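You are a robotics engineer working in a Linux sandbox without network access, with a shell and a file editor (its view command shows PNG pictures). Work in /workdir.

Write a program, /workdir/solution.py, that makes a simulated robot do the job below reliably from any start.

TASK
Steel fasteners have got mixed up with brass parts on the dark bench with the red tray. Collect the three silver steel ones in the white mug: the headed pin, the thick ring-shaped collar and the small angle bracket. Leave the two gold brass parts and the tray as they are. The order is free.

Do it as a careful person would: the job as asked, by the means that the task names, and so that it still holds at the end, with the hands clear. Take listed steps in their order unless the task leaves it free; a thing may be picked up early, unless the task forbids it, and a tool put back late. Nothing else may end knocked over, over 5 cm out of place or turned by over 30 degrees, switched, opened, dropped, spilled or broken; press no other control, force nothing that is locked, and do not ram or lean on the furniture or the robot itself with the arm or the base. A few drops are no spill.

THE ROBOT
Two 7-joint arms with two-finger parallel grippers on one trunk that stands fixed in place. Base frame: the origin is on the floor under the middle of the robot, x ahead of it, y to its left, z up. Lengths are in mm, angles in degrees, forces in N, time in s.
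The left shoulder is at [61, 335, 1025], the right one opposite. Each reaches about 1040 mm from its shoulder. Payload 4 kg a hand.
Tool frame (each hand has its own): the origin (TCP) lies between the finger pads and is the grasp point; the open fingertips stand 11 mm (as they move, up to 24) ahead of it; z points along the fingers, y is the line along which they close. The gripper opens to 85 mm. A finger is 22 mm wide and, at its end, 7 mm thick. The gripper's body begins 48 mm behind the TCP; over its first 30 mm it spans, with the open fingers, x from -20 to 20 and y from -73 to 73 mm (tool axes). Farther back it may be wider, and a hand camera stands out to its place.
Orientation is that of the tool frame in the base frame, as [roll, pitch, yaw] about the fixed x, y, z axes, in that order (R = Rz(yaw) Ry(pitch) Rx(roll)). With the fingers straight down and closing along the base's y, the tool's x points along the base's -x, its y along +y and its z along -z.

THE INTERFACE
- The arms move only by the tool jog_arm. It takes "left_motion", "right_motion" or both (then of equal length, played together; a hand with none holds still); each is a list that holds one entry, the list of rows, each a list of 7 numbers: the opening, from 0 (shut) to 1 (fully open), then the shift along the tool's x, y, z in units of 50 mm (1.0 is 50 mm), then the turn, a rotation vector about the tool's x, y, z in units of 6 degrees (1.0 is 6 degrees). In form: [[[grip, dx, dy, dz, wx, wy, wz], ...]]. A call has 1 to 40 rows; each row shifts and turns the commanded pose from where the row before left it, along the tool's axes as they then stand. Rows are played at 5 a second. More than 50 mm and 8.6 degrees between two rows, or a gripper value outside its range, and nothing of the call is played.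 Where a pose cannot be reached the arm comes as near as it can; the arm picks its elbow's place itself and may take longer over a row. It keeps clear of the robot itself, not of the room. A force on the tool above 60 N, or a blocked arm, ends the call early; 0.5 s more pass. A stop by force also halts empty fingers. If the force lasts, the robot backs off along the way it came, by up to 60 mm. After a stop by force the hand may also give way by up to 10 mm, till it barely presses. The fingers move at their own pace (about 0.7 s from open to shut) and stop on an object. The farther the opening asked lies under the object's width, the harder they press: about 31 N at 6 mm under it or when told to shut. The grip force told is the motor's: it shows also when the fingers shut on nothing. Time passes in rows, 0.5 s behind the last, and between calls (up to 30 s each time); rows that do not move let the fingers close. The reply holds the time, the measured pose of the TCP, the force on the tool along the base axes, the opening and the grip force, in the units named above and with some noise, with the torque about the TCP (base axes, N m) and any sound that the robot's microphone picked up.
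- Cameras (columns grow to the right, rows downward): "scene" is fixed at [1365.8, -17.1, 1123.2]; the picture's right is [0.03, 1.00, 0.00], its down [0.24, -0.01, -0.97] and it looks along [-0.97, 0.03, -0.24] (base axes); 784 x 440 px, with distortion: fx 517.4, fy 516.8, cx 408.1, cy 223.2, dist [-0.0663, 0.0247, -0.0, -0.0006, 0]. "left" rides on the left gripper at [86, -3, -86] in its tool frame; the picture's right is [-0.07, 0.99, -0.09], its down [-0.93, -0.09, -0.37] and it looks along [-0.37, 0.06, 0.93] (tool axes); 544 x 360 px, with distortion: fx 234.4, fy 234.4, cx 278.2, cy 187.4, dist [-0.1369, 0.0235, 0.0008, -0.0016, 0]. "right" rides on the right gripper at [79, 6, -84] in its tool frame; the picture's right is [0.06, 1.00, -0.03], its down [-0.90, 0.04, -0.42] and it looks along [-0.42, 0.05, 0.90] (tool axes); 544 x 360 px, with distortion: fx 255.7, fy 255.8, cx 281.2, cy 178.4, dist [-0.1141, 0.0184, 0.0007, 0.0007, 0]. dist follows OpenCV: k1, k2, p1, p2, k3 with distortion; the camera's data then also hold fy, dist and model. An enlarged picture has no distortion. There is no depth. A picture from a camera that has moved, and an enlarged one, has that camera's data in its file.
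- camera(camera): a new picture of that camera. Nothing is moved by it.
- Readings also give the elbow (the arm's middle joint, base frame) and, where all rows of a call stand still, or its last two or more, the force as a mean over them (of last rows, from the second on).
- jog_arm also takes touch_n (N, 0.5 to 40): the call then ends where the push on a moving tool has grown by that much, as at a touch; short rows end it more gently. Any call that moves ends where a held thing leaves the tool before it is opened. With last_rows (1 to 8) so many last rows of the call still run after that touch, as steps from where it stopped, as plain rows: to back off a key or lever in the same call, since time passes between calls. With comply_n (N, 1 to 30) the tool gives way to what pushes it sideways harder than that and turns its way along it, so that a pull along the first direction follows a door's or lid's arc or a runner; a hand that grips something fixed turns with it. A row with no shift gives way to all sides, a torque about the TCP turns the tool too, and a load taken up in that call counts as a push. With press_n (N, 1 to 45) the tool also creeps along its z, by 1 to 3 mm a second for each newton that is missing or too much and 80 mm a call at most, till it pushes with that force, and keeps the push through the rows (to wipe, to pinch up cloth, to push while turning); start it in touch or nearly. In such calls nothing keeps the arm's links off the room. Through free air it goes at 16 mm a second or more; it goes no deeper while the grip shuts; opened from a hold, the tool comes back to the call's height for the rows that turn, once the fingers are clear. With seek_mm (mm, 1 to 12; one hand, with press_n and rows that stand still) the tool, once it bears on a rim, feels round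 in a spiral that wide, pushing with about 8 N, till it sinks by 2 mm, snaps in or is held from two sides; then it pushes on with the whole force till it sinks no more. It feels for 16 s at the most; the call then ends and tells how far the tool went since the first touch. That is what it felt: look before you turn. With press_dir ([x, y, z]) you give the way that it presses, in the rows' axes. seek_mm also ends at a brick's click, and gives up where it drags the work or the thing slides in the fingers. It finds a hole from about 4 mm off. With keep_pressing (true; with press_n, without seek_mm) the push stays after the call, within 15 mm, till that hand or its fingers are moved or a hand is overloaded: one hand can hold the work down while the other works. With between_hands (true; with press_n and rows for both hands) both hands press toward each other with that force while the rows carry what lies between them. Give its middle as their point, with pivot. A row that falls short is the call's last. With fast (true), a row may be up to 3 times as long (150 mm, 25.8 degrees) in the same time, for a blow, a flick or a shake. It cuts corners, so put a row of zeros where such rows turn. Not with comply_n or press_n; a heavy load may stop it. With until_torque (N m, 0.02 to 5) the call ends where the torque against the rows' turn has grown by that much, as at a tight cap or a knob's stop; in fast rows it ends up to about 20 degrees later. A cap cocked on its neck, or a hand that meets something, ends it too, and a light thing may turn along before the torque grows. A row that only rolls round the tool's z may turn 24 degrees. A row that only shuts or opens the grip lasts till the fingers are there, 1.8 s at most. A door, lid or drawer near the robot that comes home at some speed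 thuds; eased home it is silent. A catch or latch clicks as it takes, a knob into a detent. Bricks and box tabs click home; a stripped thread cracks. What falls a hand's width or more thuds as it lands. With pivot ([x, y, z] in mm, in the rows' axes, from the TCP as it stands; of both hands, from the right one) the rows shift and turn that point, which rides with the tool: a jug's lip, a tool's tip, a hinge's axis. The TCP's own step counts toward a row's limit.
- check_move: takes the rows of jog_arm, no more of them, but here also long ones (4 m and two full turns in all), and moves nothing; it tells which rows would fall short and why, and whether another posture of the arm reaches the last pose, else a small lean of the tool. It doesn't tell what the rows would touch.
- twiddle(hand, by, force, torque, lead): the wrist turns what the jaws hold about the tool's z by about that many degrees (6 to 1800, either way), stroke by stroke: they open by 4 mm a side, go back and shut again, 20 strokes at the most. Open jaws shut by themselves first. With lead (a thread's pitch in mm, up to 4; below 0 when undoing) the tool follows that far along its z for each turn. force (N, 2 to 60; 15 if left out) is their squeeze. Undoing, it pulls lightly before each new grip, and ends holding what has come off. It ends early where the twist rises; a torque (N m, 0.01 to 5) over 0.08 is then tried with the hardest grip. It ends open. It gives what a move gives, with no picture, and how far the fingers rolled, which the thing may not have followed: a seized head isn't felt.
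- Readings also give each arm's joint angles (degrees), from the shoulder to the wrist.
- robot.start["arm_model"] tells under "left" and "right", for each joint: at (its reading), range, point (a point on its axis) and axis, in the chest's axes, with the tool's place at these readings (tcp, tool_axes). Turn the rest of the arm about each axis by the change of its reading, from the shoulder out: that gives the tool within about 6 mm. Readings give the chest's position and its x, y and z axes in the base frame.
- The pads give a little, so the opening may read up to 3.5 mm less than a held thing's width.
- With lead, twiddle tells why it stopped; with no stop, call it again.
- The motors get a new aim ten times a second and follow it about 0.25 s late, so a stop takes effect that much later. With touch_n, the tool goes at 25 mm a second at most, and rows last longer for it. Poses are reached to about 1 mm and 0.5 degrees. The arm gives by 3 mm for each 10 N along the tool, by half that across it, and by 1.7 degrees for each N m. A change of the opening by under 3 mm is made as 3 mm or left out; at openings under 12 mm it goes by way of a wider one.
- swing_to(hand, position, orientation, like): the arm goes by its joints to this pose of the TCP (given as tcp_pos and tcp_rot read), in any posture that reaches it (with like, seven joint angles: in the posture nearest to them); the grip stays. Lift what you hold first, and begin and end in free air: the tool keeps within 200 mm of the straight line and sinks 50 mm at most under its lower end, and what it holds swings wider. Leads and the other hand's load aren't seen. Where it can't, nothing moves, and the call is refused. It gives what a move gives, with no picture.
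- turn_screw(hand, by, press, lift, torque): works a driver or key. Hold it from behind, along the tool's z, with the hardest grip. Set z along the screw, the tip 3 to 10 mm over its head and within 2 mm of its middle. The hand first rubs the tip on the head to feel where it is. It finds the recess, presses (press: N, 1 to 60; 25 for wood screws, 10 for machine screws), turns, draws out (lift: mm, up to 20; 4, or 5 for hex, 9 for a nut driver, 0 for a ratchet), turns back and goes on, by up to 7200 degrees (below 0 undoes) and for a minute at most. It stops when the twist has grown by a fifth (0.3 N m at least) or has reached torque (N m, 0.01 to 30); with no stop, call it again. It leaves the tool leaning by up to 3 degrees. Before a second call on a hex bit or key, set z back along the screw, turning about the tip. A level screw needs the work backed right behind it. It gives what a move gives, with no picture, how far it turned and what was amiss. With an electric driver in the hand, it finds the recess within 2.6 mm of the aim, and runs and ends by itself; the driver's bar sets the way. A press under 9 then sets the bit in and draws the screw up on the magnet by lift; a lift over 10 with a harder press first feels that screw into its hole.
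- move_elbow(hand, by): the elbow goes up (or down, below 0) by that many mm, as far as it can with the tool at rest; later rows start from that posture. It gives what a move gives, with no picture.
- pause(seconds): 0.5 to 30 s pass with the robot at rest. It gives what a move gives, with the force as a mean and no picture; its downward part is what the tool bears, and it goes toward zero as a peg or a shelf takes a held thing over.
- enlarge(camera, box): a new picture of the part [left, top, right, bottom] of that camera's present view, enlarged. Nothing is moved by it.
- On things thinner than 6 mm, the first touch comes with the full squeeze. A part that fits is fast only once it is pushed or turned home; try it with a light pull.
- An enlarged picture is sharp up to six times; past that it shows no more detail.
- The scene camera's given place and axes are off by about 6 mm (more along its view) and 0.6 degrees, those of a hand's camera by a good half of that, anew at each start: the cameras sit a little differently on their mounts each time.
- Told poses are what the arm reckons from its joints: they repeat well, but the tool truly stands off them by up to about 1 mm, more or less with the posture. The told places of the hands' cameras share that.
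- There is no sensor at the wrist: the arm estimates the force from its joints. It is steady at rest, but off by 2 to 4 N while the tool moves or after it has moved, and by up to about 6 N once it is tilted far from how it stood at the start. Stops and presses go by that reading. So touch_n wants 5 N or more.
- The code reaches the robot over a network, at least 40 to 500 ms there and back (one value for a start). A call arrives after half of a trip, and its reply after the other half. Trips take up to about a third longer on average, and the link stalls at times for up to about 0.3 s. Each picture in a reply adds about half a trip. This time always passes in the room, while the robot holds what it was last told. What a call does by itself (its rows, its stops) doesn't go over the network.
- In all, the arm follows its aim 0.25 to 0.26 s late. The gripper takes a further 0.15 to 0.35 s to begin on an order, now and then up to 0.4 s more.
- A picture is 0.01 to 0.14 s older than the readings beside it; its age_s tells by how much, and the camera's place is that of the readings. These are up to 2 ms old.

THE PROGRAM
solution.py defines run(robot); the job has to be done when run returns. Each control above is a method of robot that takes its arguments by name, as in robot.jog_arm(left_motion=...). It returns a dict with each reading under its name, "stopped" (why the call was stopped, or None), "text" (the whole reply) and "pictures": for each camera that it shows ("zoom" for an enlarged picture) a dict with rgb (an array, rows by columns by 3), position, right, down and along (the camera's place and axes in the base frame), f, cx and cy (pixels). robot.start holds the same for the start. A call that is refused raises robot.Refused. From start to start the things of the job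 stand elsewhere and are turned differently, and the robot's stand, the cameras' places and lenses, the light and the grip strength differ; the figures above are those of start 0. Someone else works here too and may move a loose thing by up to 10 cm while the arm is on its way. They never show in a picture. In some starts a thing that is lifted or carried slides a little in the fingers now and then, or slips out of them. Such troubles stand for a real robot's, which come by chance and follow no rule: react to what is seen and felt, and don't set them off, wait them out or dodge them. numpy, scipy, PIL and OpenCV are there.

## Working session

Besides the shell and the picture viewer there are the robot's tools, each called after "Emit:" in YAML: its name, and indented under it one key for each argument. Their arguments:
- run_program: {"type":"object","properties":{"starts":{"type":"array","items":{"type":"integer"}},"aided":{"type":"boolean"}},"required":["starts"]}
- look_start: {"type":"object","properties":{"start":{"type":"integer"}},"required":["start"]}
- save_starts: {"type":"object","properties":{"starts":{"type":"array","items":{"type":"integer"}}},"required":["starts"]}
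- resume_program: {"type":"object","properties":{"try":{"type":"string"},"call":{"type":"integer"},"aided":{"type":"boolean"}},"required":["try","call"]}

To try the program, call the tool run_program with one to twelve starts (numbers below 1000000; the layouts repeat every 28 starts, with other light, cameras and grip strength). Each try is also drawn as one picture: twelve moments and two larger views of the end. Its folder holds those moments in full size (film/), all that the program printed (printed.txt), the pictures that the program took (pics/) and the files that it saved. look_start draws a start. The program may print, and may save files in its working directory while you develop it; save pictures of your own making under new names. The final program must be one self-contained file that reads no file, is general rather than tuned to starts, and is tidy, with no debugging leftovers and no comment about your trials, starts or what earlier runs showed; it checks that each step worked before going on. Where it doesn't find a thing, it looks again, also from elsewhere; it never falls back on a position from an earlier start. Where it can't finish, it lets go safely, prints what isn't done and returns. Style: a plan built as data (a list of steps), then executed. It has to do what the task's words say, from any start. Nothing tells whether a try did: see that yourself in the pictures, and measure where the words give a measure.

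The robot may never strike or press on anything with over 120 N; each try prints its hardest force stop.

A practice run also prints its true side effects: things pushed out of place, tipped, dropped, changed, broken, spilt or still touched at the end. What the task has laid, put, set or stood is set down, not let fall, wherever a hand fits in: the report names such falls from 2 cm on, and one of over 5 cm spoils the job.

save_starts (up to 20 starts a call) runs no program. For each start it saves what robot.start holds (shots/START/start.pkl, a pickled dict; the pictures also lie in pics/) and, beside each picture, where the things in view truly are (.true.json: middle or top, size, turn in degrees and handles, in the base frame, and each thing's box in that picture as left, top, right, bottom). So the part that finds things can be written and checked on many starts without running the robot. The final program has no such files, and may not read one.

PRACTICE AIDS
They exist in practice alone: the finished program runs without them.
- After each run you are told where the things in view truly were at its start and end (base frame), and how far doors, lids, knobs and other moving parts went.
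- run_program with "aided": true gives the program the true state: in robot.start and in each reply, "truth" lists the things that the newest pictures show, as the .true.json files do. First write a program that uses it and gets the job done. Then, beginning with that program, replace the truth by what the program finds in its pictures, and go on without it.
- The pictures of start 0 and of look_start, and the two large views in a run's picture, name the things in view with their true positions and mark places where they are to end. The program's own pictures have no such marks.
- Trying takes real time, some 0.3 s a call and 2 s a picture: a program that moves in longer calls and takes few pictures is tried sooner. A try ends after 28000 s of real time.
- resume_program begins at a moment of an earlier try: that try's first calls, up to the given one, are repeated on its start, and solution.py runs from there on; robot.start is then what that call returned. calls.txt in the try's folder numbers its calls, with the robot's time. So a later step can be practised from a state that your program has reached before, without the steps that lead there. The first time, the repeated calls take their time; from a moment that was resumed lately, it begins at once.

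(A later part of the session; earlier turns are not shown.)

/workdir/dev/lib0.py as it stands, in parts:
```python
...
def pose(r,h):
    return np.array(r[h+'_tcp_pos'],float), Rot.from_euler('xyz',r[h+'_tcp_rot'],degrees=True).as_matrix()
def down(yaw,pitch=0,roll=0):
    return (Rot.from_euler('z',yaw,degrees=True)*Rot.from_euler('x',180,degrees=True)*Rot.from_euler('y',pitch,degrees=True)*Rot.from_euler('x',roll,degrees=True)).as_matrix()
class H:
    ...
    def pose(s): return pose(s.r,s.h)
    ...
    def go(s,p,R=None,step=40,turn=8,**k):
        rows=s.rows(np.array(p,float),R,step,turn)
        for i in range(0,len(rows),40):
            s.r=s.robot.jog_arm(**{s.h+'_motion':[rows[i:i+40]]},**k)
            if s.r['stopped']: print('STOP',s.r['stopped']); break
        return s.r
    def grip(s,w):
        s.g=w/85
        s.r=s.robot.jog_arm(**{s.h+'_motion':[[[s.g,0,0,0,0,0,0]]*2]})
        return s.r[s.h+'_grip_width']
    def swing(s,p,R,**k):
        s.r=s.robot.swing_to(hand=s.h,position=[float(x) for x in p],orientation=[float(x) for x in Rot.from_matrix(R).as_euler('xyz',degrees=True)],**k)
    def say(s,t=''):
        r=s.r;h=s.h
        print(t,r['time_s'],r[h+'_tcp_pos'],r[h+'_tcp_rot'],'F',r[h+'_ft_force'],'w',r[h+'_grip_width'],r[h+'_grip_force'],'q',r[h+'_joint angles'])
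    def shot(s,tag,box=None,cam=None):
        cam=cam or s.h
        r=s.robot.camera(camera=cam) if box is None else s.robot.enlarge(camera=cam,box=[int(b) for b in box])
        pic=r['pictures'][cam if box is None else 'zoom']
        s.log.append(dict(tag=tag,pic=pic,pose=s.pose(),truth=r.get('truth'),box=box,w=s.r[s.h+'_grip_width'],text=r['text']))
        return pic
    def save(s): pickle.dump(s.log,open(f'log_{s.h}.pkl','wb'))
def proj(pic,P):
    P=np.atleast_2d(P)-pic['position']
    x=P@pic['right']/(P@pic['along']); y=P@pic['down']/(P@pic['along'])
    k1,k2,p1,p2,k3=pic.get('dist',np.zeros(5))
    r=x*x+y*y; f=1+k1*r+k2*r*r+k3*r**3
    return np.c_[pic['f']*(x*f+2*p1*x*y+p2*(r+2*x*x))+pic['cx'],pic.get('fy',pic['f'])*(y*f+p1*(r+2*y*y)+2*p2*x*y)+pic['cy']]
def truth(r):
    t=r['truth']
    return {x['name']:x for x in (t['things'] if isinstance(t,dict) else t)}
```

```bash
cd /workdir && ls runs/002_start1 runs/002_start1/pics; cut -c1-700 runs/002_start1/printed.txt | grep -v -E '^(left|right)_' | head -50; cat runs/002_start1/calls.txt | cut -c1-150 | head -20
```

```text
runs/002_start1:
calls.txt
film
film.png
log_right.pkl
pics
printed.txt
solution.py

runs/002_start1/pics:
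000_left.json
000_left.png
000_right.json
000_right.png
000_scene.json
000_scene.png
004_right.json
004_right.png
005_zoom.json
005_zoom.png
007_right.json
007_right.png
008_zoom.json
008_zoom.png
011_right.json
011_right.png
012_zoom.json
012_zoom.png
014_right.json
014_right.png
015_zoom.json
015_zoom.png
019_right.json
019_right.png
020_zoom.json
020_zoom.png
024_zoom.json
024_zoom.png
027_zoom.json
027_zoom.png
028_right.json
028_right.png
032_zoom.json
032_zoom.png
035_zoom.json
035_zoom.png
036_right.json
036_right.png
041_zoom.json
041_zoom.png
044_zoom.json
044_zoom.png
045_right.json
045_right.png
<class 'list'> [{'name': 'steel collar', 'centre': [471.0, 245.0, 755.0], 'size': [36.0, 36.0, 18.0], 'yaw': -90.0, 'tilt': 0, 'foot_top_z': [746.0, 764.0]}, {'name': 'lathe mug', 'top': [497.0, -113.0, 749.0], 'size': [51.0, 51.0], 'yaw': 78.0}, {'name': 'headed pin', 'centre': [411.0, 165.0, 766.0], 'size': [26.
park 2.6 [349.5, 450.2, 1150.1] [180.0, 0.1, -179.9] F [-0.5, -0.4, -0.8] w 85.2 0.0 q [-88.5, 29.1, -106.1, 86.1, 28.4, 101.1, 166.1]
time_s: 2.6
left joints allow a turn about the tool's z of: [30.0, -360.0]
chest position: [-0.0, 0.0, 1024.9]
chest axes: [[1.0, 0.0, 0.0], [0.0, 1.0, 0.0], [0.0, 0.0, 1.0]] dict_keys(['stopped', 'text', 'time_s', 'left_tcp_pos', 'left_tcp_rot', 'left_ft_force', 'left_wrist_torque', 'left_grip_width', 'left_grip_force', 'left_joint angles', 'left_elbow', 'right_tcp_pos', 'right_tcp_rot', 'right_ft_force', 'right_wrist_torque', 'right_grip_width', 'right_grip_force', 'right_joint angles', 'right_elbow', "left joints allow a turn about the tool's z of", 'chest position', 'chest axes', 'truth', 'pictures']) dict_keys([])
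swing 11.7 [450.1, -50.3, 1079.9] [-180.0, 0.1, 0.2] F [-0.2, 0.4, 1.0] w 85.2 0.1 q [62.1, 26.7, 45.2, 71.8, -18.6, 88.7, -19.5]
time_s: 11.7
chest position: [-0.0, 0.0, 1024.9]
chest axes: [[1.0, 0.0, 0.0], [0.0, 1.0, 0.0], [0.0, 0.0, 1.0]]
{'position': array([ 528. ,  -50.2, 1163.4]), 'right': array([-0.1, -1. ,  0. ]), 'down': array([-0.9,  0.1,  0.4]), 'along': array([-0.4,  0. , -0.9]), 'f': 217.2, 'cx': 274.5, 'cy': 186.9, 'age_s': 0.025, 'rgb': (358, 544, 3)}
0.96 times; it has an f, cx and cy of its own
headed pin 15.1 [392.5, 165.7, 845.6] [179.7, -0.3, -0.3] F [-1.3, -0.6, 0.2] w 85.2 0.1 q [74.1, 52.8, 37.8, 69.3, -31.3, 67.9, -36.4]
{'position': array([469.5, 164.6, 930.2]), 'right': array([-0.1, -1. ,  0. ]), 'down': array([-0.9,  0.1,  0.4]), 'along': array([-0.4,  0. , -0.9]), 'f': 667.1, 'cx': 272.4, 'cy': 226.0, 'age_s': 0.016, 'rgb': (358, 544, 3)}
steel collar 17.6 [450.2, 244.5, 835.5] [-179.9, 0.2, 0.2] F [-1.3, -1.7, 1.4] w 85.2 0.0 q [64.3, 67.5, 35.5, 34.3, -32.9, 83.9, -44.9]
{'position': array([528. , 244.4, 919.7]), 'right': array([-0.1, -1. ,  0. ]), 'down': array([-0.9,  0.1,  0.4]), 'along': array([-0.4,  0. , -0.9]), 'f': 667.1, 'cx': 272.4, 'cy': 238.1, 'age_s': 0.017, 'rgb': (358, 544, 3)}
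angle bracket 20.1 [450.6, 84.5, 837.7] [-179.5, 0.2, 0.2] F [-1.1, 0.0, 1.1] w 85.2 0.0 q [66.0, 50.0, 37.9, 77.5, -32.4, 63.1, -23.3]
{'position': array([528.6,  84.7, 921.2]), 'right': array([-0.1, -1. ,  0. ]), 'down': array([-0.9,  0.1,  0.4]), 'along': array([-0.4,  0. , -0.9]), 'f': 667.1, 'cx': 272.3, 'cy': 232.2, 'age_s': 0.032, 'rgb': (358, 544, 3)}
{'stopped': None, 'text': 'right hand would fall short: row 1, 2 (row 1: joint 4 at its end (1 is at the shoulder); short by 258.0 mm and 0.0 degrees; no clear posture reaches the last pose from here)', 'right hand would fall short': 'row 1, 2 (row 1: joint 4 at its end (1 is at the shoulder); short by 258.0 mm and 0.0 degrees; no clear posture reaches the last pose from here)', 'truth': [{'name': 'steel collar', 'centre': [471.0, 245.0, 755.0], 'size': [36.0, 36.0, 18.0], 'yaw': -90.0, 'tilt': 0, 'foot_top_z': [746.0, 764.0]}, {'name': 'lathe mug', 'top': [497.0, -113.0, 749.0], 'size': [51.0, 51.0], 'yaw': 78.0}, {'name': 'headed pin', 'centre': [411.0, 165.0, 766.0], 'size': [26.0, 26.0, 
above 28.7 [497.9, -113.4, 863.4] [179.9, 0.1, 0.3] F [0.0, -0.1, 0.1] w 40.5 0.1 q [50.6, 39.4, 39.4, 94.2, -28.6, 57.1, -1.2]
STOP stopped in row 17 (right hand): the force on the tool changed by as much as was asked; the commanded pose now lies on the row's line, as far along as the tool got
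probe 40 33.3 [497.6, -112.7, 820.9] [179.7, 0.1, 0.3] F [-0.9, 0.4, 1.2] w 40.0 0.0 q [49.0, 43.1, 36.6, 96.4, -31.1, 51.3, 0.5]
time_s: 33.3
above 38.0 [497.0, -112.9, 864.0] [179.9, 0.1, 0.3] F [0.1, 0.6, 1.2] w 15.6 0.1 q [50.0, 39.0, 38.2, 94.3, -27.7, 56.7, -2.1]
STOP stopped in row 19 (right hand): the force on the tool changed by as much as was asked; the commanded pose now lies on the row's line, as far along as the tool got
probe 16 43.0 [497.1, -112.6, 816.4] [180.0, 0.1, 0.4] F [-1.5, -0.8, 2.6] w 15.6 0.1 q [48.7, 43.3, 36.1, 96.8, -31.5, 50.6, 0.9]
time_s: 43.0
above 47.6 [497.2, -113.1, 863.0] [179.9, 0.1, 0.3] F [-2.2, -1.4, 0.8] w 3.2 0.1 q [49.8, 39.1, 38.0, 94.3, -27.6, 56.5, -2.1]
STOP stopped in row 20 (right hand): the force on the tool changed by as much as was asked; the commanded pose now lies on the row's line, as far along as the tool got
probe 3 52.8 [497.3, -113.3, 812.9] [180.0, 0.0, 0.3] F [-2.2, -1.6, 2.4] w 2.7 0.1 q [47.8, 43.2, 34.6, 97.0, -30.7, 49.6, 0.3]
time_s: 52.8
1 2.6 s jog_arm
2 11.7 s swing_to
3 12.0 s camera
4 12.4 s enlarge
5 15.1 s jog_arm
6 15.4 s camera
7 15.9 s enlarge
8 17.6 s jog_arm
9 17.9 s camera
10 18.3 s enlarge
11 20.1 s jog_arm
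12 20.4 s camera
13 20.8 s enlarge
14 22.3 s jog_arm
15 24.6 s jog_arm
16 24.9 s camera
17 25.3 s enlarge
18 25.7 s check_move
19 27.7 s jog_arm
20 28.7 s jog_arm
```

View /workdir/runs/002_start1/film.png

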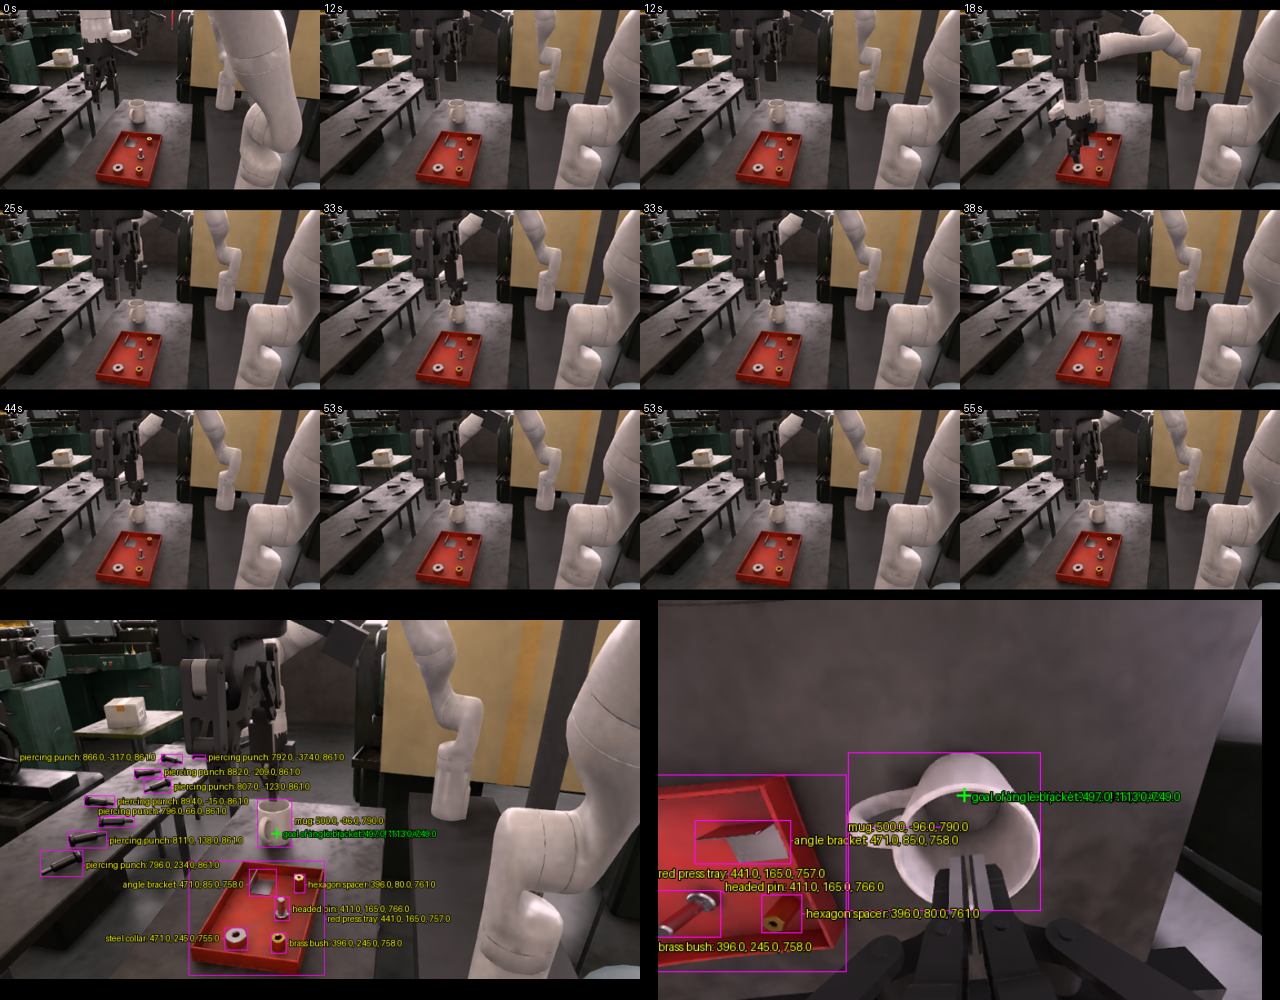

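```bash
cd /workdir && cat > dev/mont.py <<'EOF'
import sys,cv2,numpy as np
def mont(ims,out,cols=3,scale=1):
    h=max(i.shape[0] for i in ims); w=max(i.shape[1] for i in ims)
    rows=(len(ims)+cols-1)//cols
    M=np.zeros((rows*h,cols*w,3),np.uint8)
    for k,i in enumerate(ims): M[k//cols*h:k//cols*h+i.shape[0],k%cols*w:k%cols*w+i.shape[1]]=i
    if scale!=1: M=cv2.resize(M,None,fx=scale,fy=scale,interpolation=cv2.INTER_AREA)
    cv2.imwrite(out,M)
if __name__=='__main__':
    mont([cv2.imread(f) for f in sys.argv[3:]],'/workdir/dev/m.png',int(sys.argv[1]),float(sys.argv[2]))
EOF
cd runs/002_start1/pics; python3 /workdir/dev/mont.py 3 1 004_right.png 007_right.png 008_zoom.png 012_zoom.png 015_zoom.png 019_right.png 020_zoom.png 028_right.png 036_right.png; cat 008_zoom.json 007_right.json 005_zoom.json
```

```text
{"position": [469.5, 164.6, 930.2], "right": [-0.1041, -0.994, 0.0343], "down": [-0.9123, 0.1091, 0.3949], "along": [-0.3962, 0.0098, -0.9181], "f": 667.1, "cx": 272.4, "cy": 226.0, "age_s": 0.016}{"position": [469.3, 164.9, 930.0], "right": [-0.1038, -0.994, 0.0349], "down": [-0.9123, 0.1091, 0.3947], "along": [-0.3962, 0.0091, -0.9182], "f": 226.3, "cx": 274.1, "cy": 187.6, "fy": 225.9, "dist": [-0.073, 0.0336, -0.0001, 0.0007, 0], "model": "radial", "age_s": 0.018}{"position": [528.0, -50.2, 1163.4], "right": [-0.0948, -0.995, 0.0317], "down": [-0.9109, 0.0996, 0.4004], "along": [-0.4015, 0.009, -0.9158], "f": 217.2, "cx": 274.5, "cy": 186.9, "age_s": 0.025}
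```

View /workdir/dev/m.png

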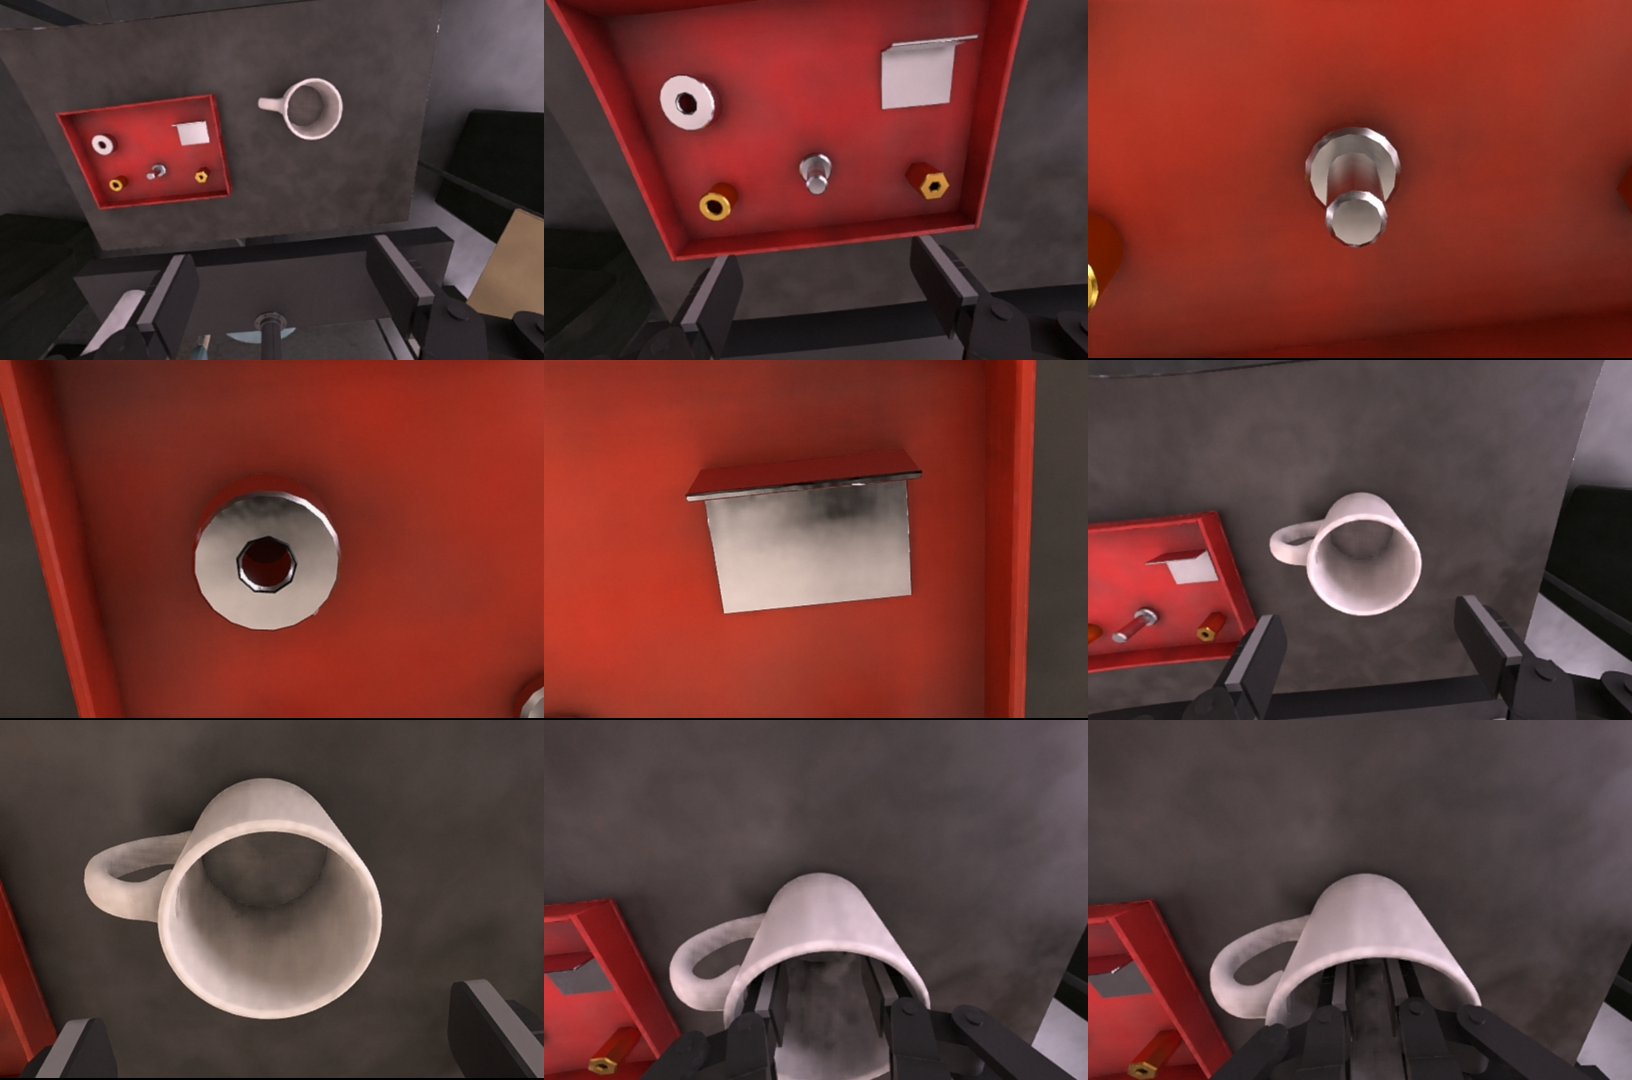

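```bash
cd /workdir && cat dev/lib0.py > solution.py; cat >> solution.py <<'EOF'
def tipz(w):
    y=37-(42.7-w/2); return 11+np.sqrt(57.5**2-y*y)-44
def run(robot):
    T=truth(robot.start)
    a=H(robot,'right')
    b=H(robot,'left')
    b.go([350,520,1250])
    mug=np.array(T['lathe mug']['top'])
    a.swing([450,-50,1080],down(0))
    u,v=proj(robot.start['pictures']['scene'],mug+[0,0,100])[0]
    for name in ['angle bracket','steel collar','headed pin']:
        c=np.array(T[name]['centre'])
        if name=='angle bracket':
            ya=np.radians(T[name]['yaw']); ex=np.array([np.cos(ya),np.sin(ya),0]); ey=np.array([-ex[1],ex[0],0])
            R=down(T[name]['yaw'],45)
            tip=c+19*ey+[0,0,12]-26*ex+R[:,2]*15; w=2; op=25
        elif name=='steel collar':
            R=down(0); tip=c+[0,0,1]; w=36; op=55
        else:
            R=down(0); tip=c+[0,0,10]; w=13; op=35
        p=tip-R[:,2]*tipz(w)
        a.g=op/85
        a.go(p+[0,0,100],R); a.go(p-R[:,2]*40,R); a.shot('pre'); a.go(p,R,step=8); a.say('at')
        a.shot('at')
        print(a.grip(0)); a.say('shut')
        a.go(p+[0,0,130],R,step=20); a.say('lift'); a.shot('held')
        if name=='angle bracket':
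            R2=down(T[name]['yaw'],0)
            # footprint centre
            P=np.array([c+sx*26*ex+sy*20*ey+[0,0,sz*12] for sx in(-1,1) for sy,sz in((1,1),(1,-1),(-1,-1))])
            Q=(P-p)@R@R2.T; print(Q)
            (x,y),r=cv2.minEnclosingCircle(Q[:,:2].astype(np.float32)); print(x,y,r)
            off=-np.array([x,y,0])
        else: R2=R; off=np.zeros(3)
        a.go(mug+off+[0,0,170],R2); a.go(mug+off+[0,0,165],R2); a.shot('over')
        a.shot('side',[u-80,v-90,u+80,v+70],'scene')
        a.go(mug+off+[0,0,50],step=5,touch_n=6); a.say('in')
        a.go(a.pose()[0]+[0,0,3]); a.grip(w+8); a.say('open'); print([l for l in a.r['text'].split('\n') if not l.startswith(('left','right','chest'))])
        a.go(a.pose()[0]+[0,0,70],step=15)
        a.g=1; a.go(mug+[-80,0,170],down(0)); pic=a.shot('look'); uu,vv=proj(pic,mug)[0]; a.shot('lookz',[uu-70,vv-70,uu+70,vv+70])
    a.save()
EOF
```

```text
(no output)
```

Emit:
run_program:
  starts: [2]
  aided: true

```text
start 2: the program ran to its end; ended at 86 s after 59 calls; force stops 0; side effects: lathe mug was pushed out of place; picture: runs/003_start2/film.png
truly, at the start (base frame, mm): steel collar middle [462.0, 127.0, 767.0], turned -95.0 degrees; lathe mug top [396.0, -183.0, 761.0], turned 159.0 degrees; headed pin middle [396.0, 52.0, 778.0], turned -95.0 degrees; angle bracket middle [449.0, -32.0, 770.0], turned -95.0 degrees; mug middle [379.0, -177.0, 802.0], turned 159.0 degrees; hexagon spacer middle [374.0, -31.0, 773.0], turned -95.0 degrees; red press tray middle [426.0, 50.0, 769.0], turned -95.0 degrees; brass bush middle [388.0, 133.0, 770.0], turned -95.0 degrees
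truly, at the end (base frame, mm): steel collar middle [337.0, -143.0, 779.0], turned -72.0 degrees; lathe mug top [337.0, -128.0, 761.0], turned 158.0 degrees; headed pin middle [397.0, -183.0, 774.0], turned -98.0 degrees; angle bracket middle [337.0, -128.0, 785.0], turned -88.0 degrees; mug middle [320.0, -122.0, 802.0], turned 158.0 degrees; hexagon spacer middle [374.0, -31.0, 773.0], turned -95.0 degrees; red press tray middle [426.0, 50.0, 769.0], turned -95.0 degrees; brass bush middle [388.0, 133.0, 770.0], turned -95.0 degrees
787.7] [179.9, -44.7, -95.1] F [1.9, 1.4, 0.4] w 24.8 0.1 q [67.2, 82.9, 63.8, 39.6, -29.0, 106.6, -124.8]
2.1
shut 20.8 [470.7, -1.2, 787.6] [179.9, -44.8, -95.1] F [2.2, 1.2, 0.6] w 2.1 20.7 q [67.2, 82.9, 63.8, 39.6, -29.0, 106.5, -124.8]
lift 22.8 [470.9, -0.8, 919.1] [-179.5, -44.9, -95.5] F [1.4, -0.7, 0.7] w 2.1 20.5 q [66.1, 73.1, 65.3, 35.2, -22.6, 117.0, -120.3]
[[  1.   -0.1  -9.3]
 [  2.5  16.8 -26.3]
 [-37.4  20.3 -26.3]
 [ -2.2 -36.7 -46.1]
 [ -0.7 -19.8 -63. ]
 [-40.6 -16.3 -63. ]]
-19.790498733520508 -8.205864906311035 33.496368408203125
STOP stopped in row 14 (right hand): the force on the tool changed by as much as was asked; the commanded pose now lies on the row's line, as far along as the tool got
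in 29.2 [417.7, -174.6, 867.7] [-179.8, 0.1, -95.0] F [0.3, -1.3, -0.8] w 2.1 20.7 q [66.2, 36.6, 63.9, 114.1, -40.8, 55.2, -76.5]
open 31.3 [417.0, -175.0, 870.7] [-179.8, 0.1, -94.9] F [-0.1, -2.6, -0.9] w 10.1 0.1 q [66.6, 36.3, 64.3, 114.1, -40.4, 55.5, -76.8]
['time_s: 31.3']
at 41.3 [462.3, 126.8, 790.2] [180.0, 0.0, 0.0] F [0.2, -1.9, 2.2] w 55.2 0.1 q [65.6, 58.4, 37.0, 68.7, -34.8, 63.7, -26.9]
35.7
shut 43.2 [462.3, 126.6, 790.1] [180.0, 0.0, 0.0] F [0.6, -1.8, 1.9] w 35.7 27.0 q [65.6, 58.4, 37.0, 68.8, -34.8, 63.7, -26.9]
lift 45.2 [462.2, 127.8, 920.8] [179.9, 0.0, 0.0] F [-0.5, 0.0, -2.7] w 35.7 26.4 q [65.6, 50.2, 40.1, 59.7, -30.2, 79.5, -31.1]
STOP stopped in row 22 (right hand): the force on the tool changed by as much as was asked; the commanded pose now lies on the row's line, as far along as the tool got
in 53.4 [396.3, -182.3, 833.4] [-179.9, 0.1, -0.1] F [0.3, 1.0, 0.8] w 35.7 26.9 q [52.3, 30.4, 39.8, 119.7, -30.4, 40.1, 7.4]
open 59.9 [396.6, -182.6, 836.0] [-179.8, 0.0, -0.1] F [0.0, 0.7, -1.7] w 39.9 0.0 q [52.4, 30.1, 40.0, 119.7, -30.0, 40.4, 7.2]
['time_s: 59.9']
at 68.4 [395.4, 51.5, 812.3] [180.0, -0.1, 0.0] F [-0.4, -1.1, 1.5] w 34.9 0.0 q [69.9, 45.4, 35.4, 92.8, -31.5, 52.0, -22.7]
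14.1
shut 69.8 [395.5, 51.6, 812.4] [180.0, -0.1, 0.0] F [0.0, -1.2, 1.7] w 14.1 26.7 q [69.9, 45.4, 35.5, 92.8, -31.5, 52.1, -22.7]
lift 71.8 [396.4, 51.9, 942.8] [179.9, -0.1, 0.0] F [2.1, -0.4, 1.4] w 14.1 27.2 q [72.9, 35.9, 41.4, 83.5, -24.3, 69.8, -28.5]
in 80.1 [396.1, -182.5, 811.3] [-179.8, 0.3, 0.1] F [-0.7, -0.7, -0.1] w 14.1 26.9 q [48.6, 32.7, 35.1, 120.6, -32.1, 36.4, 9.0]
open 82.2 [396.6, -182.2, 814.1] [-180.0, 0.1, 0.0] F [-0.2, -2.5, 1.7] w 20.8 0.0 q [49.3, 32.3, 35.6, 120.6, -31.5, 36.5, 8.2]
['time_s: 82.2']
```

View /workdir/runs/003_start2/film.png

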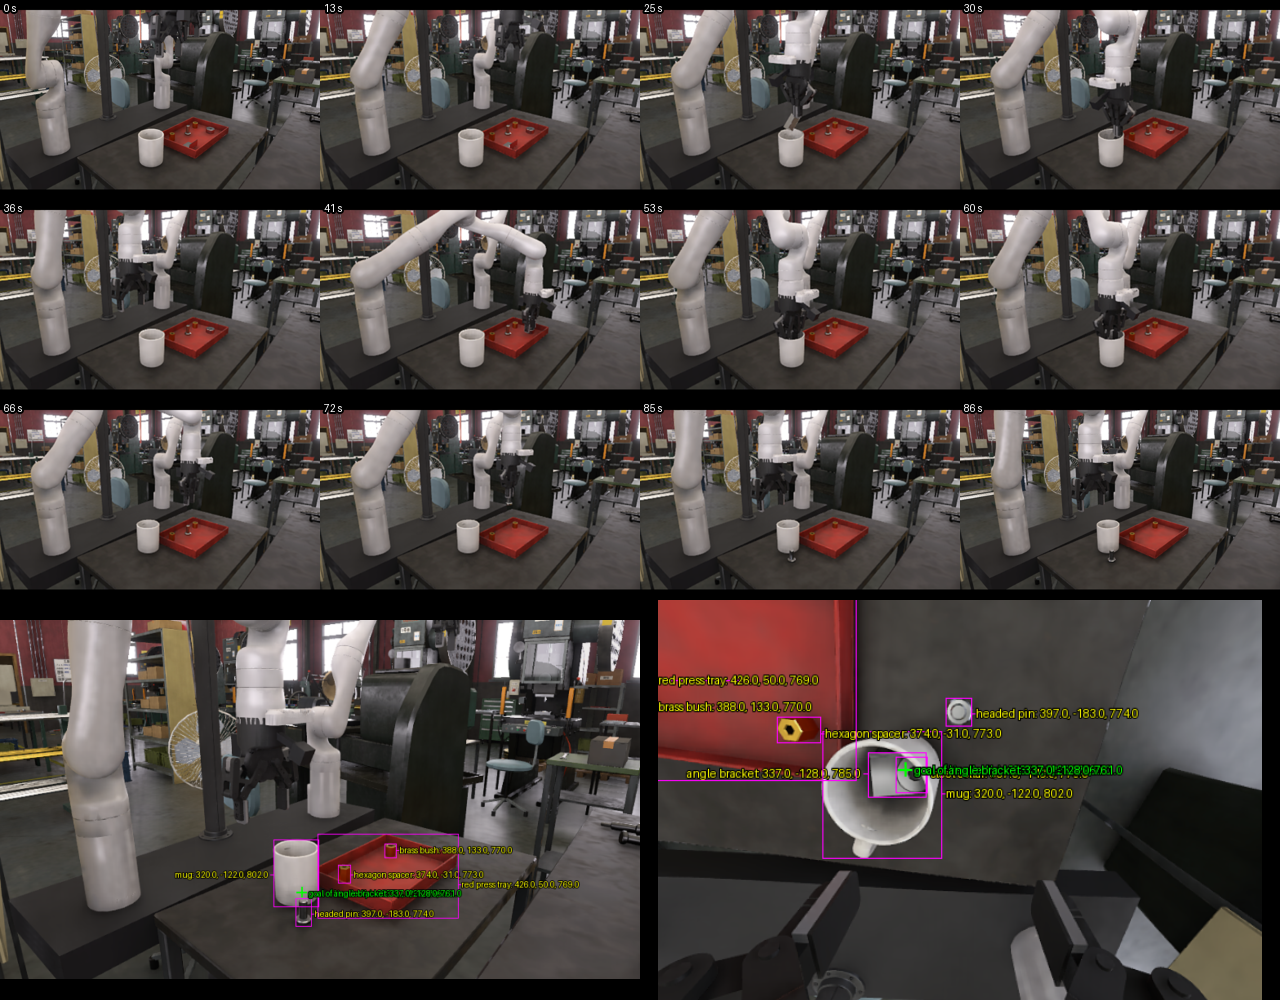

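```bash
cd /workdir && cat > dev/showlog.py <<'EOF'
import sys,pickle,glob,cv2
sys.path.insert(0,'/workdir/dev')
from mont import mont
L=sum([pickle.load(open(f,'rb')) for f in sorted(glob.glob(sys.argv[1]+'/log_*.pkl'))],[])
tags=sys.argv[2].split(',')
ims=[]
for i,e in enumerate(L):
    if e['tag'] in tags:
        im=e['pic']['rgb'][...,::-1].copy(); im=cv2.resize(im,(544,int(544*im.shape[0]/im.shape[1]))); cv2.putText(im,f"{i} {e['tag']}",(5,20),0,.7,(0,255,255),2); ims.append(im)
        if e['truth']: print(i,e['tag'],[(t['name'][:9],t.get('centre',t.get('top')),t.get('tilt'),t.get('foot_top_z')) for t in e['truth'] if t['name'] in('lathe mug','angle bracket','steel collar','headed pin')])
mont(ims,'/workdir/dev/m.png',3,float(sys.argv[3]) if len(sys.argv)>3 else .75)
EOF
python3 dev/showlog.py runs/003_start2 held,over,lookz
```

```text
2 held [('steel col', [462.0, 127.0, 767.0], 0, [758.0, 776.0]), ('lathe mug', [396.0, -183.0, 761.0], None, None), ('headed pi', [396.0, 52.0, 778.0], 0, [758.0, 798.0]), ('angle bra', [448.0, -32.0, 902.0], 0, [890.0, 914.0])]
3 over [('steel col', [462.0, 127.0, 767.0], 0, [758.0, 776.0]), ('lathe mug', [396.0, -183.0, 761.0], None, None), ('headed pi', [396.0, 52.0, 778.0], 0, [758.0, 798.0]), ('angle bra', [396.0, -185.0, 891.0], 45, [864.0, 918.0])]
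6 lookz [('steel col', [462.0, 127.0, 767.0], 0, [758.0, 776.0]), ('lathe mug', [398.0, -183.0, 761.0], None, None), ('headed pi', [396.0, 52.0, 778.0], 0, [758.0, 798.0]), ('angle bra', [398.0, -183.0, 787.0], 29, [761.0, 812.0])]
9 held [('steel col', [462.0, 128.0, 898.0], 0, [889.0, 907.0]), ('lathe mug', [398.0, -183.0, 761.0], None, None), ('headed pi', [396.0, 52.0, 778.0], 0, [758.0, 798.0]), ('angle bra', [398.0, -183.0, 787.0], 29, [761.0, 812.0])]
10 over [('steel col', [396.0, -183.0, 904.0], 0, [895.0, 913.0]), ('lathe mug', [398.0, -183.0, 761.0], None, None), ('headed pi', [396.0, 52.0, 778.0], 0, [758.0, 798.0]), ('angle bra', [398.0, -183.0, 787.0], 29, [761.0, 812.0])]
13 lookz [('steel col', [318.0, -198.0, 876.0], 27, [857.0, 896.0]), ('lathe mug', [318.0, -184.0, 856.0], None, None), ('headed pi', [396.0, 52.0, 778.0], 0, [758.0, 798.0]), ('angle bra', [317.0, -184.0, 881.0], 27, [856.0, 907.0])]
16 held [('steel col', [337.0, -143.0, 779.0], 22, [762.0, 797.0]), ('lathe mug', [337.0, -128.0, 761.0], None, None), ('headed pi', [397.0, 52.0, 909.0], 0, [889.0, 929.0]), ('angle bra', [337.0, -128.0, 785.0], 22, [761.0, 808.0])]
17 over [('steel col', [337.0, -143.0, 779.0], 22, [762.0, 797.0]), ('lathe mug', [337.0, -128.0, 761.0], None, None), ('headed pi', [396.0, -182.0, 892.0], 1, [872.0, 913.0]), ('angle bra', [337.0, -128.0, 785.0], 22, [761.0, 808.0])]
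20 lookz [('steel col', [337.0, -143.0, 779.0], 22, [762.0, 797.0]), ('lathe mug', [337.0, -128.0, 761.0], None, None), ('headed pi', [397.0, -183.0, 774.0], 0, [754.0, 794.0]), ('angle bra', [337.0, -128.0, 785.0], 22, [761.0, 808.0])]
```

View /workdir/dev/m.png

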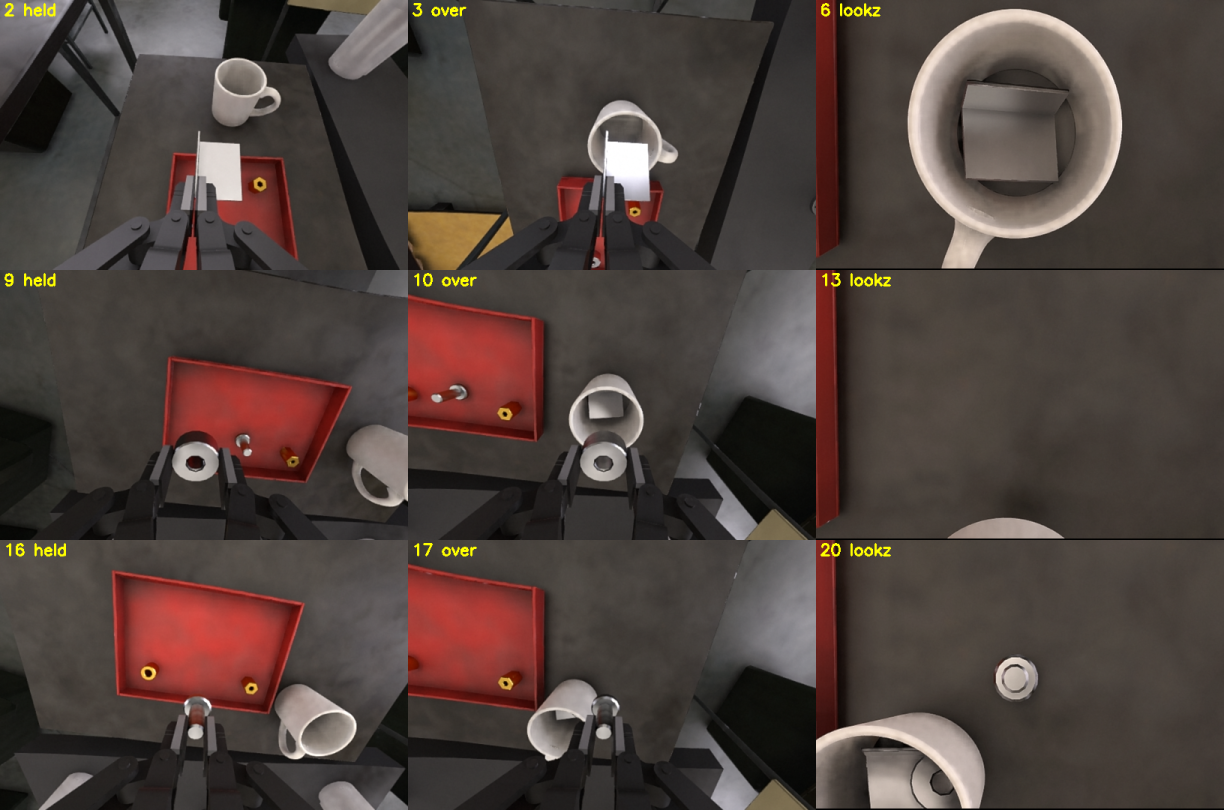

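```bash
cd /workdir && cat dev/lib0.py > solution.py; cat >> solution.py <<'EOF'
def tipz(w):
    y=37-(42.7-w/2); return 11+np.sqrt(57.5**2-y*y)-44
def run(robot):
    T=truth(robot.start)
    a=H(robot,'right')
    b=H(robot,'left')
    b.go([330,450,1200])
    mug=np.array(T['lathe mug']['top']); rim=mug+[0,0,88]
    a.swing([450,-50,1080],down(0))
    sc=robot.start['pictures']['scene']
    P=np.array([560,-50,1130.]); d=sc['position']-P; yaw=np.degrees(np.arctan2(d[1],d[0]))
    for w,dy in [(85,0),(40,0),(0,0),(0,-90)]:
        a.go(P,down(yaw+dy)); a.grip(w)
        u,v=proj(sc,P+[0,0,30])[0]
        a.shot('side',[u-90,v-60,u+90,v+60],'scene')
    a.go(P-[0,0,130],down(yaw-90));u,v=proj(sc,P-[0,0,40])[0]; a.shot('side',[u-190,max(0,v-130),u+190,v+130],'scene')
    a.go(rim+[0,0,60],down(0))
    out=[]
    for dep in [5,12,18,24,29,33,37,40,43]:
        a.go(rim+[0,0,22-dep],step=8)
        a.grip(75); a.r=robot.pause(seconds=1); w=a.r['right_grip_width']
        out.append((round(rim[2]-a.pose()[0][2],1),w))
        a.shot('jam')
        a.grip(0)
    print(out)
    a.go(rim+[0,0,60])
    # tip height against the bench
    q=mug+[130,-30,0]
    a.go(q+[0,0,150])
    for w in [0,36,85]:
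        a.grip(w); a.go(q+[0,0,35]); a.go(q+[0,0,-5],step=1,touch_n=5); a.r=robot.pause(seconds=1); print(w,a.pose()[0][2]-(mug[2]-7),tipz(w),a.r['right_ft_force']); a.go(q+[0,0,40])
    a.save()
EOF
```

```text
(no output)
```

Emit:
run_program:
  starts: [5]
  aided: true

```text
start 5: the program crashed; ended at 14 s after 5 calls; force stops 0; side effects: none; picture: runs/004_start5/film.png
truly, at the start (base frame, mm): steel collar middle [377.0, 185.0, 754.0], turned -87.0 degrees; lathe mug top [330.0, -142.0, 748.0], turned -26.0 degrees; headed pin middle [321.0, 102.0, 765.0], turned -87.0 degrees; angle bracket middle [386.0, 25.0, 757.0], turned -87.0 degrees; mug middle [346.0, -150.0, 788.0], turned -26.0 degrees; hexagon spacer middle [311.0, 16.0, 760.0], turned -87.0 degrees; brass bush middle [302.0, 181.0, 757.0], turned -87.0 degrees; piercing punch middle [769.0, -131.0, 860.0], turned -79.0 degrees; red press tray middle [351.0, 104.0, 756.0], turned -87.0 degrees; piercing punch middle [766.0, 177.0, 860.0], turned -33.0 degrees; piercing punch middle [780.0, -248.0, 860.0], turned -145.0 degrees
truly, at the end (base frame, mm): steel collar middle [377.0, 185.0, 754.0], turned -87.0 degrees; lathe mug top [330.0, -142.0, 748.0], turned -26.0 degrees; headed pin middle [321.0, 102.0, 765.0], turned -87.0 degrees; angle bracket middle [386.0, 25.0, 757.0], turned -87.0 degrees; piercing punch middle [769.0, -131.0, 860.0], turned -79.0 degrees; piercing punch middle [870.0, -81.0, 860.0], turned 18.0 degrees; piercing punch middle [780.0, -248.0, 860.0], turned -145.0 degrees; piercing punch middle [766.0, 177.0, 860.0], turned -33.0 degrees; mug middle [346.0, -150.0, 788.0], turned -26.0 degrees
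Traceback (most recent call last):
  File "solution.py", line 67, in run
    a.shot('side',[u-90,v-60,u+90,v+60],'scene')
    ~~~~~~^^^^^^^^^^^^^^^^^^^^^^^^^^^^^^^^^^^^^^
  File "solution.py", line 39, in shot
    r=s.robot.camera(camera=cam) if box is None else s.robot.enlarge(camera=cam,box=[int(b) for b in box])
                                                     ~~~~~~~~~~~~~~~^^^^^^^^^^^^^^^^^^^^^^^^^^^^^^^^^^^^^^
Refused: -9 is not a number from 0 to 440
```

```bash
cd /workdir && sed -i 's/box=\[int(b) for b in box\]/box=[int(np.clip(b,0,m)) for b,m in zip(box,(784,440)*2 if cam=="scene" else (544,360)*2)]/' dev/lib0.py solution.py && sed -i 's/560,-50,1130\./560,-50,1050./; s/P-\[0,0,130\]/P-[0,0,100]/; s/P-\[0,0,40\]/P-[0,0,10]/' solution.py
```

```text
(no output)
```

Emit:
run_program:
  starts: [5]
  aided: true

```text
start 5: the program ran to its end; ended at 125 s after 79 calls; force stops 6, the hardest at 84 N; side effects: lathe mug was pushed out of place; picture: runs/005_start5/film.png
truly, at the start (base frame, mm): steel collar middle [377.0, 185.0, 754.0], turned -87.0 degrees; lathe mug top [330.0, -142.0, 748.0], turned -26.0 degrees; headed pin middle [321.0, 102.0, 765.0], turned -87.0 degrees; angle bracket middle [386.0, 25.0, 757.0], turned -87.0 degrees; mug middle [346.0, -150.0, 788.0], turned -26.0 degrees; hexagon spacer middle [311.0, 16.0, 760.0], turned -87.0 degrees; brass bush middle [302.0, 181.0, 757.0], turned -87.0 degrees; piercing punch middle [769.0, -131.0, 860.0], turned -79.0 degrees; red press tray middle [351.0, 104.0, 756.0], turned -87.0 degrees; piercing punch middle [766.0, 177.0, 860.0], turned -33.0 degrees; piercing punch middle [780.0, -248.0, 860.0], turned -145.0 degrees
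truly, at the end (base frame, mm): steel collar middle [378.0, 196.0, 754.0], turned -87.0 degrees; lathe mug top [323.0, -55.0, 748.0], turned -20.0 degrees; headed pin middle [322.0, 113.0, 765.0], turned -87.0 degrees; angle bracket middle [386.0, 36.0, 757.0], turned -87.0 degrees; mug middle [340.0, -61.0, 788.0], turned -20.0 degrees; hexagon spacer middle [311.0, 27.0, 760.0], turned -87.0 degrees; red press tray middle [352.0, 115.0, 756.0], turned -87.0 degrees; piercing punch middle [769.0, -131.0, 860.0], turned -79.0 degrees; piercing punch middle [780.0, -248.0, 860.0], turned -145.0 degrees; brass bush middle [303.0, 192.0, 757.0], turned -87.0 degrees; piercing punch middle [862.0, -315.0, 860.0], turned -88.0 degrees
STOP stopped in row 3 (right hand): the force on the tool passed its limit at 74 N (the readings are from after the stop); the commanded pose is now the measured one
STOP stopped in row 4 (right hand): the force on the tool passed its limit at 72 N (the readings are from after the stop); the commanded pose is now the measured one
STOP stopped in row 4 (right hand): the force on the tool passed its limit at 80 N (the readings are from after the stop); the commanded pose is now the measured one
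STOP stopped in row 5 (right hand): the force on the tool passed its limit at 76 N (the readings are from after the stop); the commanded pose is now the measured one
STOP stopped in row 5 (right hand): the force on the tool passed its limit at 84 N (the readings are from after the stop); the commanded pose is now the measured one
STOP stopped in row 3 (right hand): the force on the tool passed its limit at 60 N (the readings are from after the stop); the commanded pose is now the measured one
[(np.float64(-16.6), 74.8), (np.float64(-24.0), 74.8), (np.float64(-23.5), 74.8), (np.float64(-23.8), 74.8), (np.float64(-23.6), 74.8), (np.float64(-23.8), 75.2), (np.float64(-23.2), 75.6), (np.float64(-17.4), 74.8), (np.float64(20.8), 75.2)]
STOP stopped in row 21 (right hand): the force on the tool changed by as much as was asked; the commanded pose now lies on the row's line, as far along as the tool got
0 24.100000000000023 24.216780755299396 [-0.7, -0.2, 1.0]
STOP stopped in row 21 (right hand): the force on the tool changed by as much as was asked; the commanded pose now lies on the row's line, as far along as the tool got
36 24.5 23.169030612963226 [0.4, -1.1, 0.8]
STOP stopped in row 32 (right hand): the force on the tool changed by as much as was asked; the commanded pose now lies on the row's line, as far along as the tool got
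85 13.700000000000045 11.181557238286658 [0.8, -0.7, -0.3]
```

```bash
cd /workdir && python3 dev/showlog.py runs/005_start5 side 1 >/dev/null; python3 - <<'EOF'
s=open('/workdir/solution.py').read()
i=s.index("    sc=robot.start"); j=s.index("    a.go(rim+[0,0,60],down(0))")
s=s[:i]+"    a.grip(0)\n"+s[j:]
s=s.replace("[5,12,18,24,29,33,37,40,43]","[12,18,24,29,33,36,39,42]").replace("step=8)","step=8,touch_n=8)").replace("a.grip(75)","a.grip(60)").replace("round(rim[2]-a.pose()[0][2],1)","float(round(rim[2]-a.pose()[0][2],1))")
s=s[:s.index("    # tip height")]+"    a.save()\n"
open('/workdir/solution.py','w').write(s)
EOF
```

```text
(no output)
```

Emit:
run_program:
  starts: [5]
  aided: true

```text
start 5: the program ran to its end; ended at 86 s after 45 calls; force stops 0; side effects: none; picture: runs/006_start5/film.png
truly, at the start (base frame, mm): steel collar middle [377.0, 185.0, 754.0], turned -87.0 degrees; lathe mug top [330.0, -142.0, 748.0], turned -26.0 degrees; headed pin middle [321.0, 102.0, 765.0], turned -87.0 degrees; angle bracket middle [386.0, 25.0, 757.0], turned -87.0 degrees; mug middle [346.0, -150.0, 788.0], turned -26.0 degrees; hexagon spacer middle [311.0, 16.0, 760.0], turned -87.0 degrees; brass bush middle [302.0, 181.0, 757.0], turned -87.0 degrees; piercing punch middle [769.0, -131.0, 860.0], turned -79.0 degrees; red press tray middle [351.0, 104.0, 756.0], turned -87.0 degrees; piercing punch middle [766.0, 177.0, 860.0], turned -33.0 degrees; piercing punch middle [780.0, -248.0, 860.0], turned -145.0 degrees
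truly, at the end (base frame, mm): steel collar middle [377.0, 185.0, 754.0], turned -87.0 degrees; lathe mug top [329.0, -141.0, 748.0], turned -26.0 degrees; headed pin middle [321.0, 102.0, 765.0], turned -87.0 degrees; angle bracket middle [386.0, 25.0, 757.0], turned -87.0 degrees; mug middle [346.0, -149.0, 788.0], turned -26.0 degrees; hexagon spacer middle [311.0, 16.0, 760.0], turned -87.0 degrees; red press tray middle [351.0, 104.0, 756.0], turned -87.0 degrees; brass bush middle [302.0, 181.0, 757.0], turned -87.0 degrees; piercing punch middle [769.0, -131.0, 860.0], turned -79.0 degrees
[(-10.9, 56.8), (-3.9, 61.6), (1.2, 62.0), (5.6, 62.0), (10.4, 42.0), (14.4, 40.8), (15.8, 40.4), (16.0, 40.4)]
```

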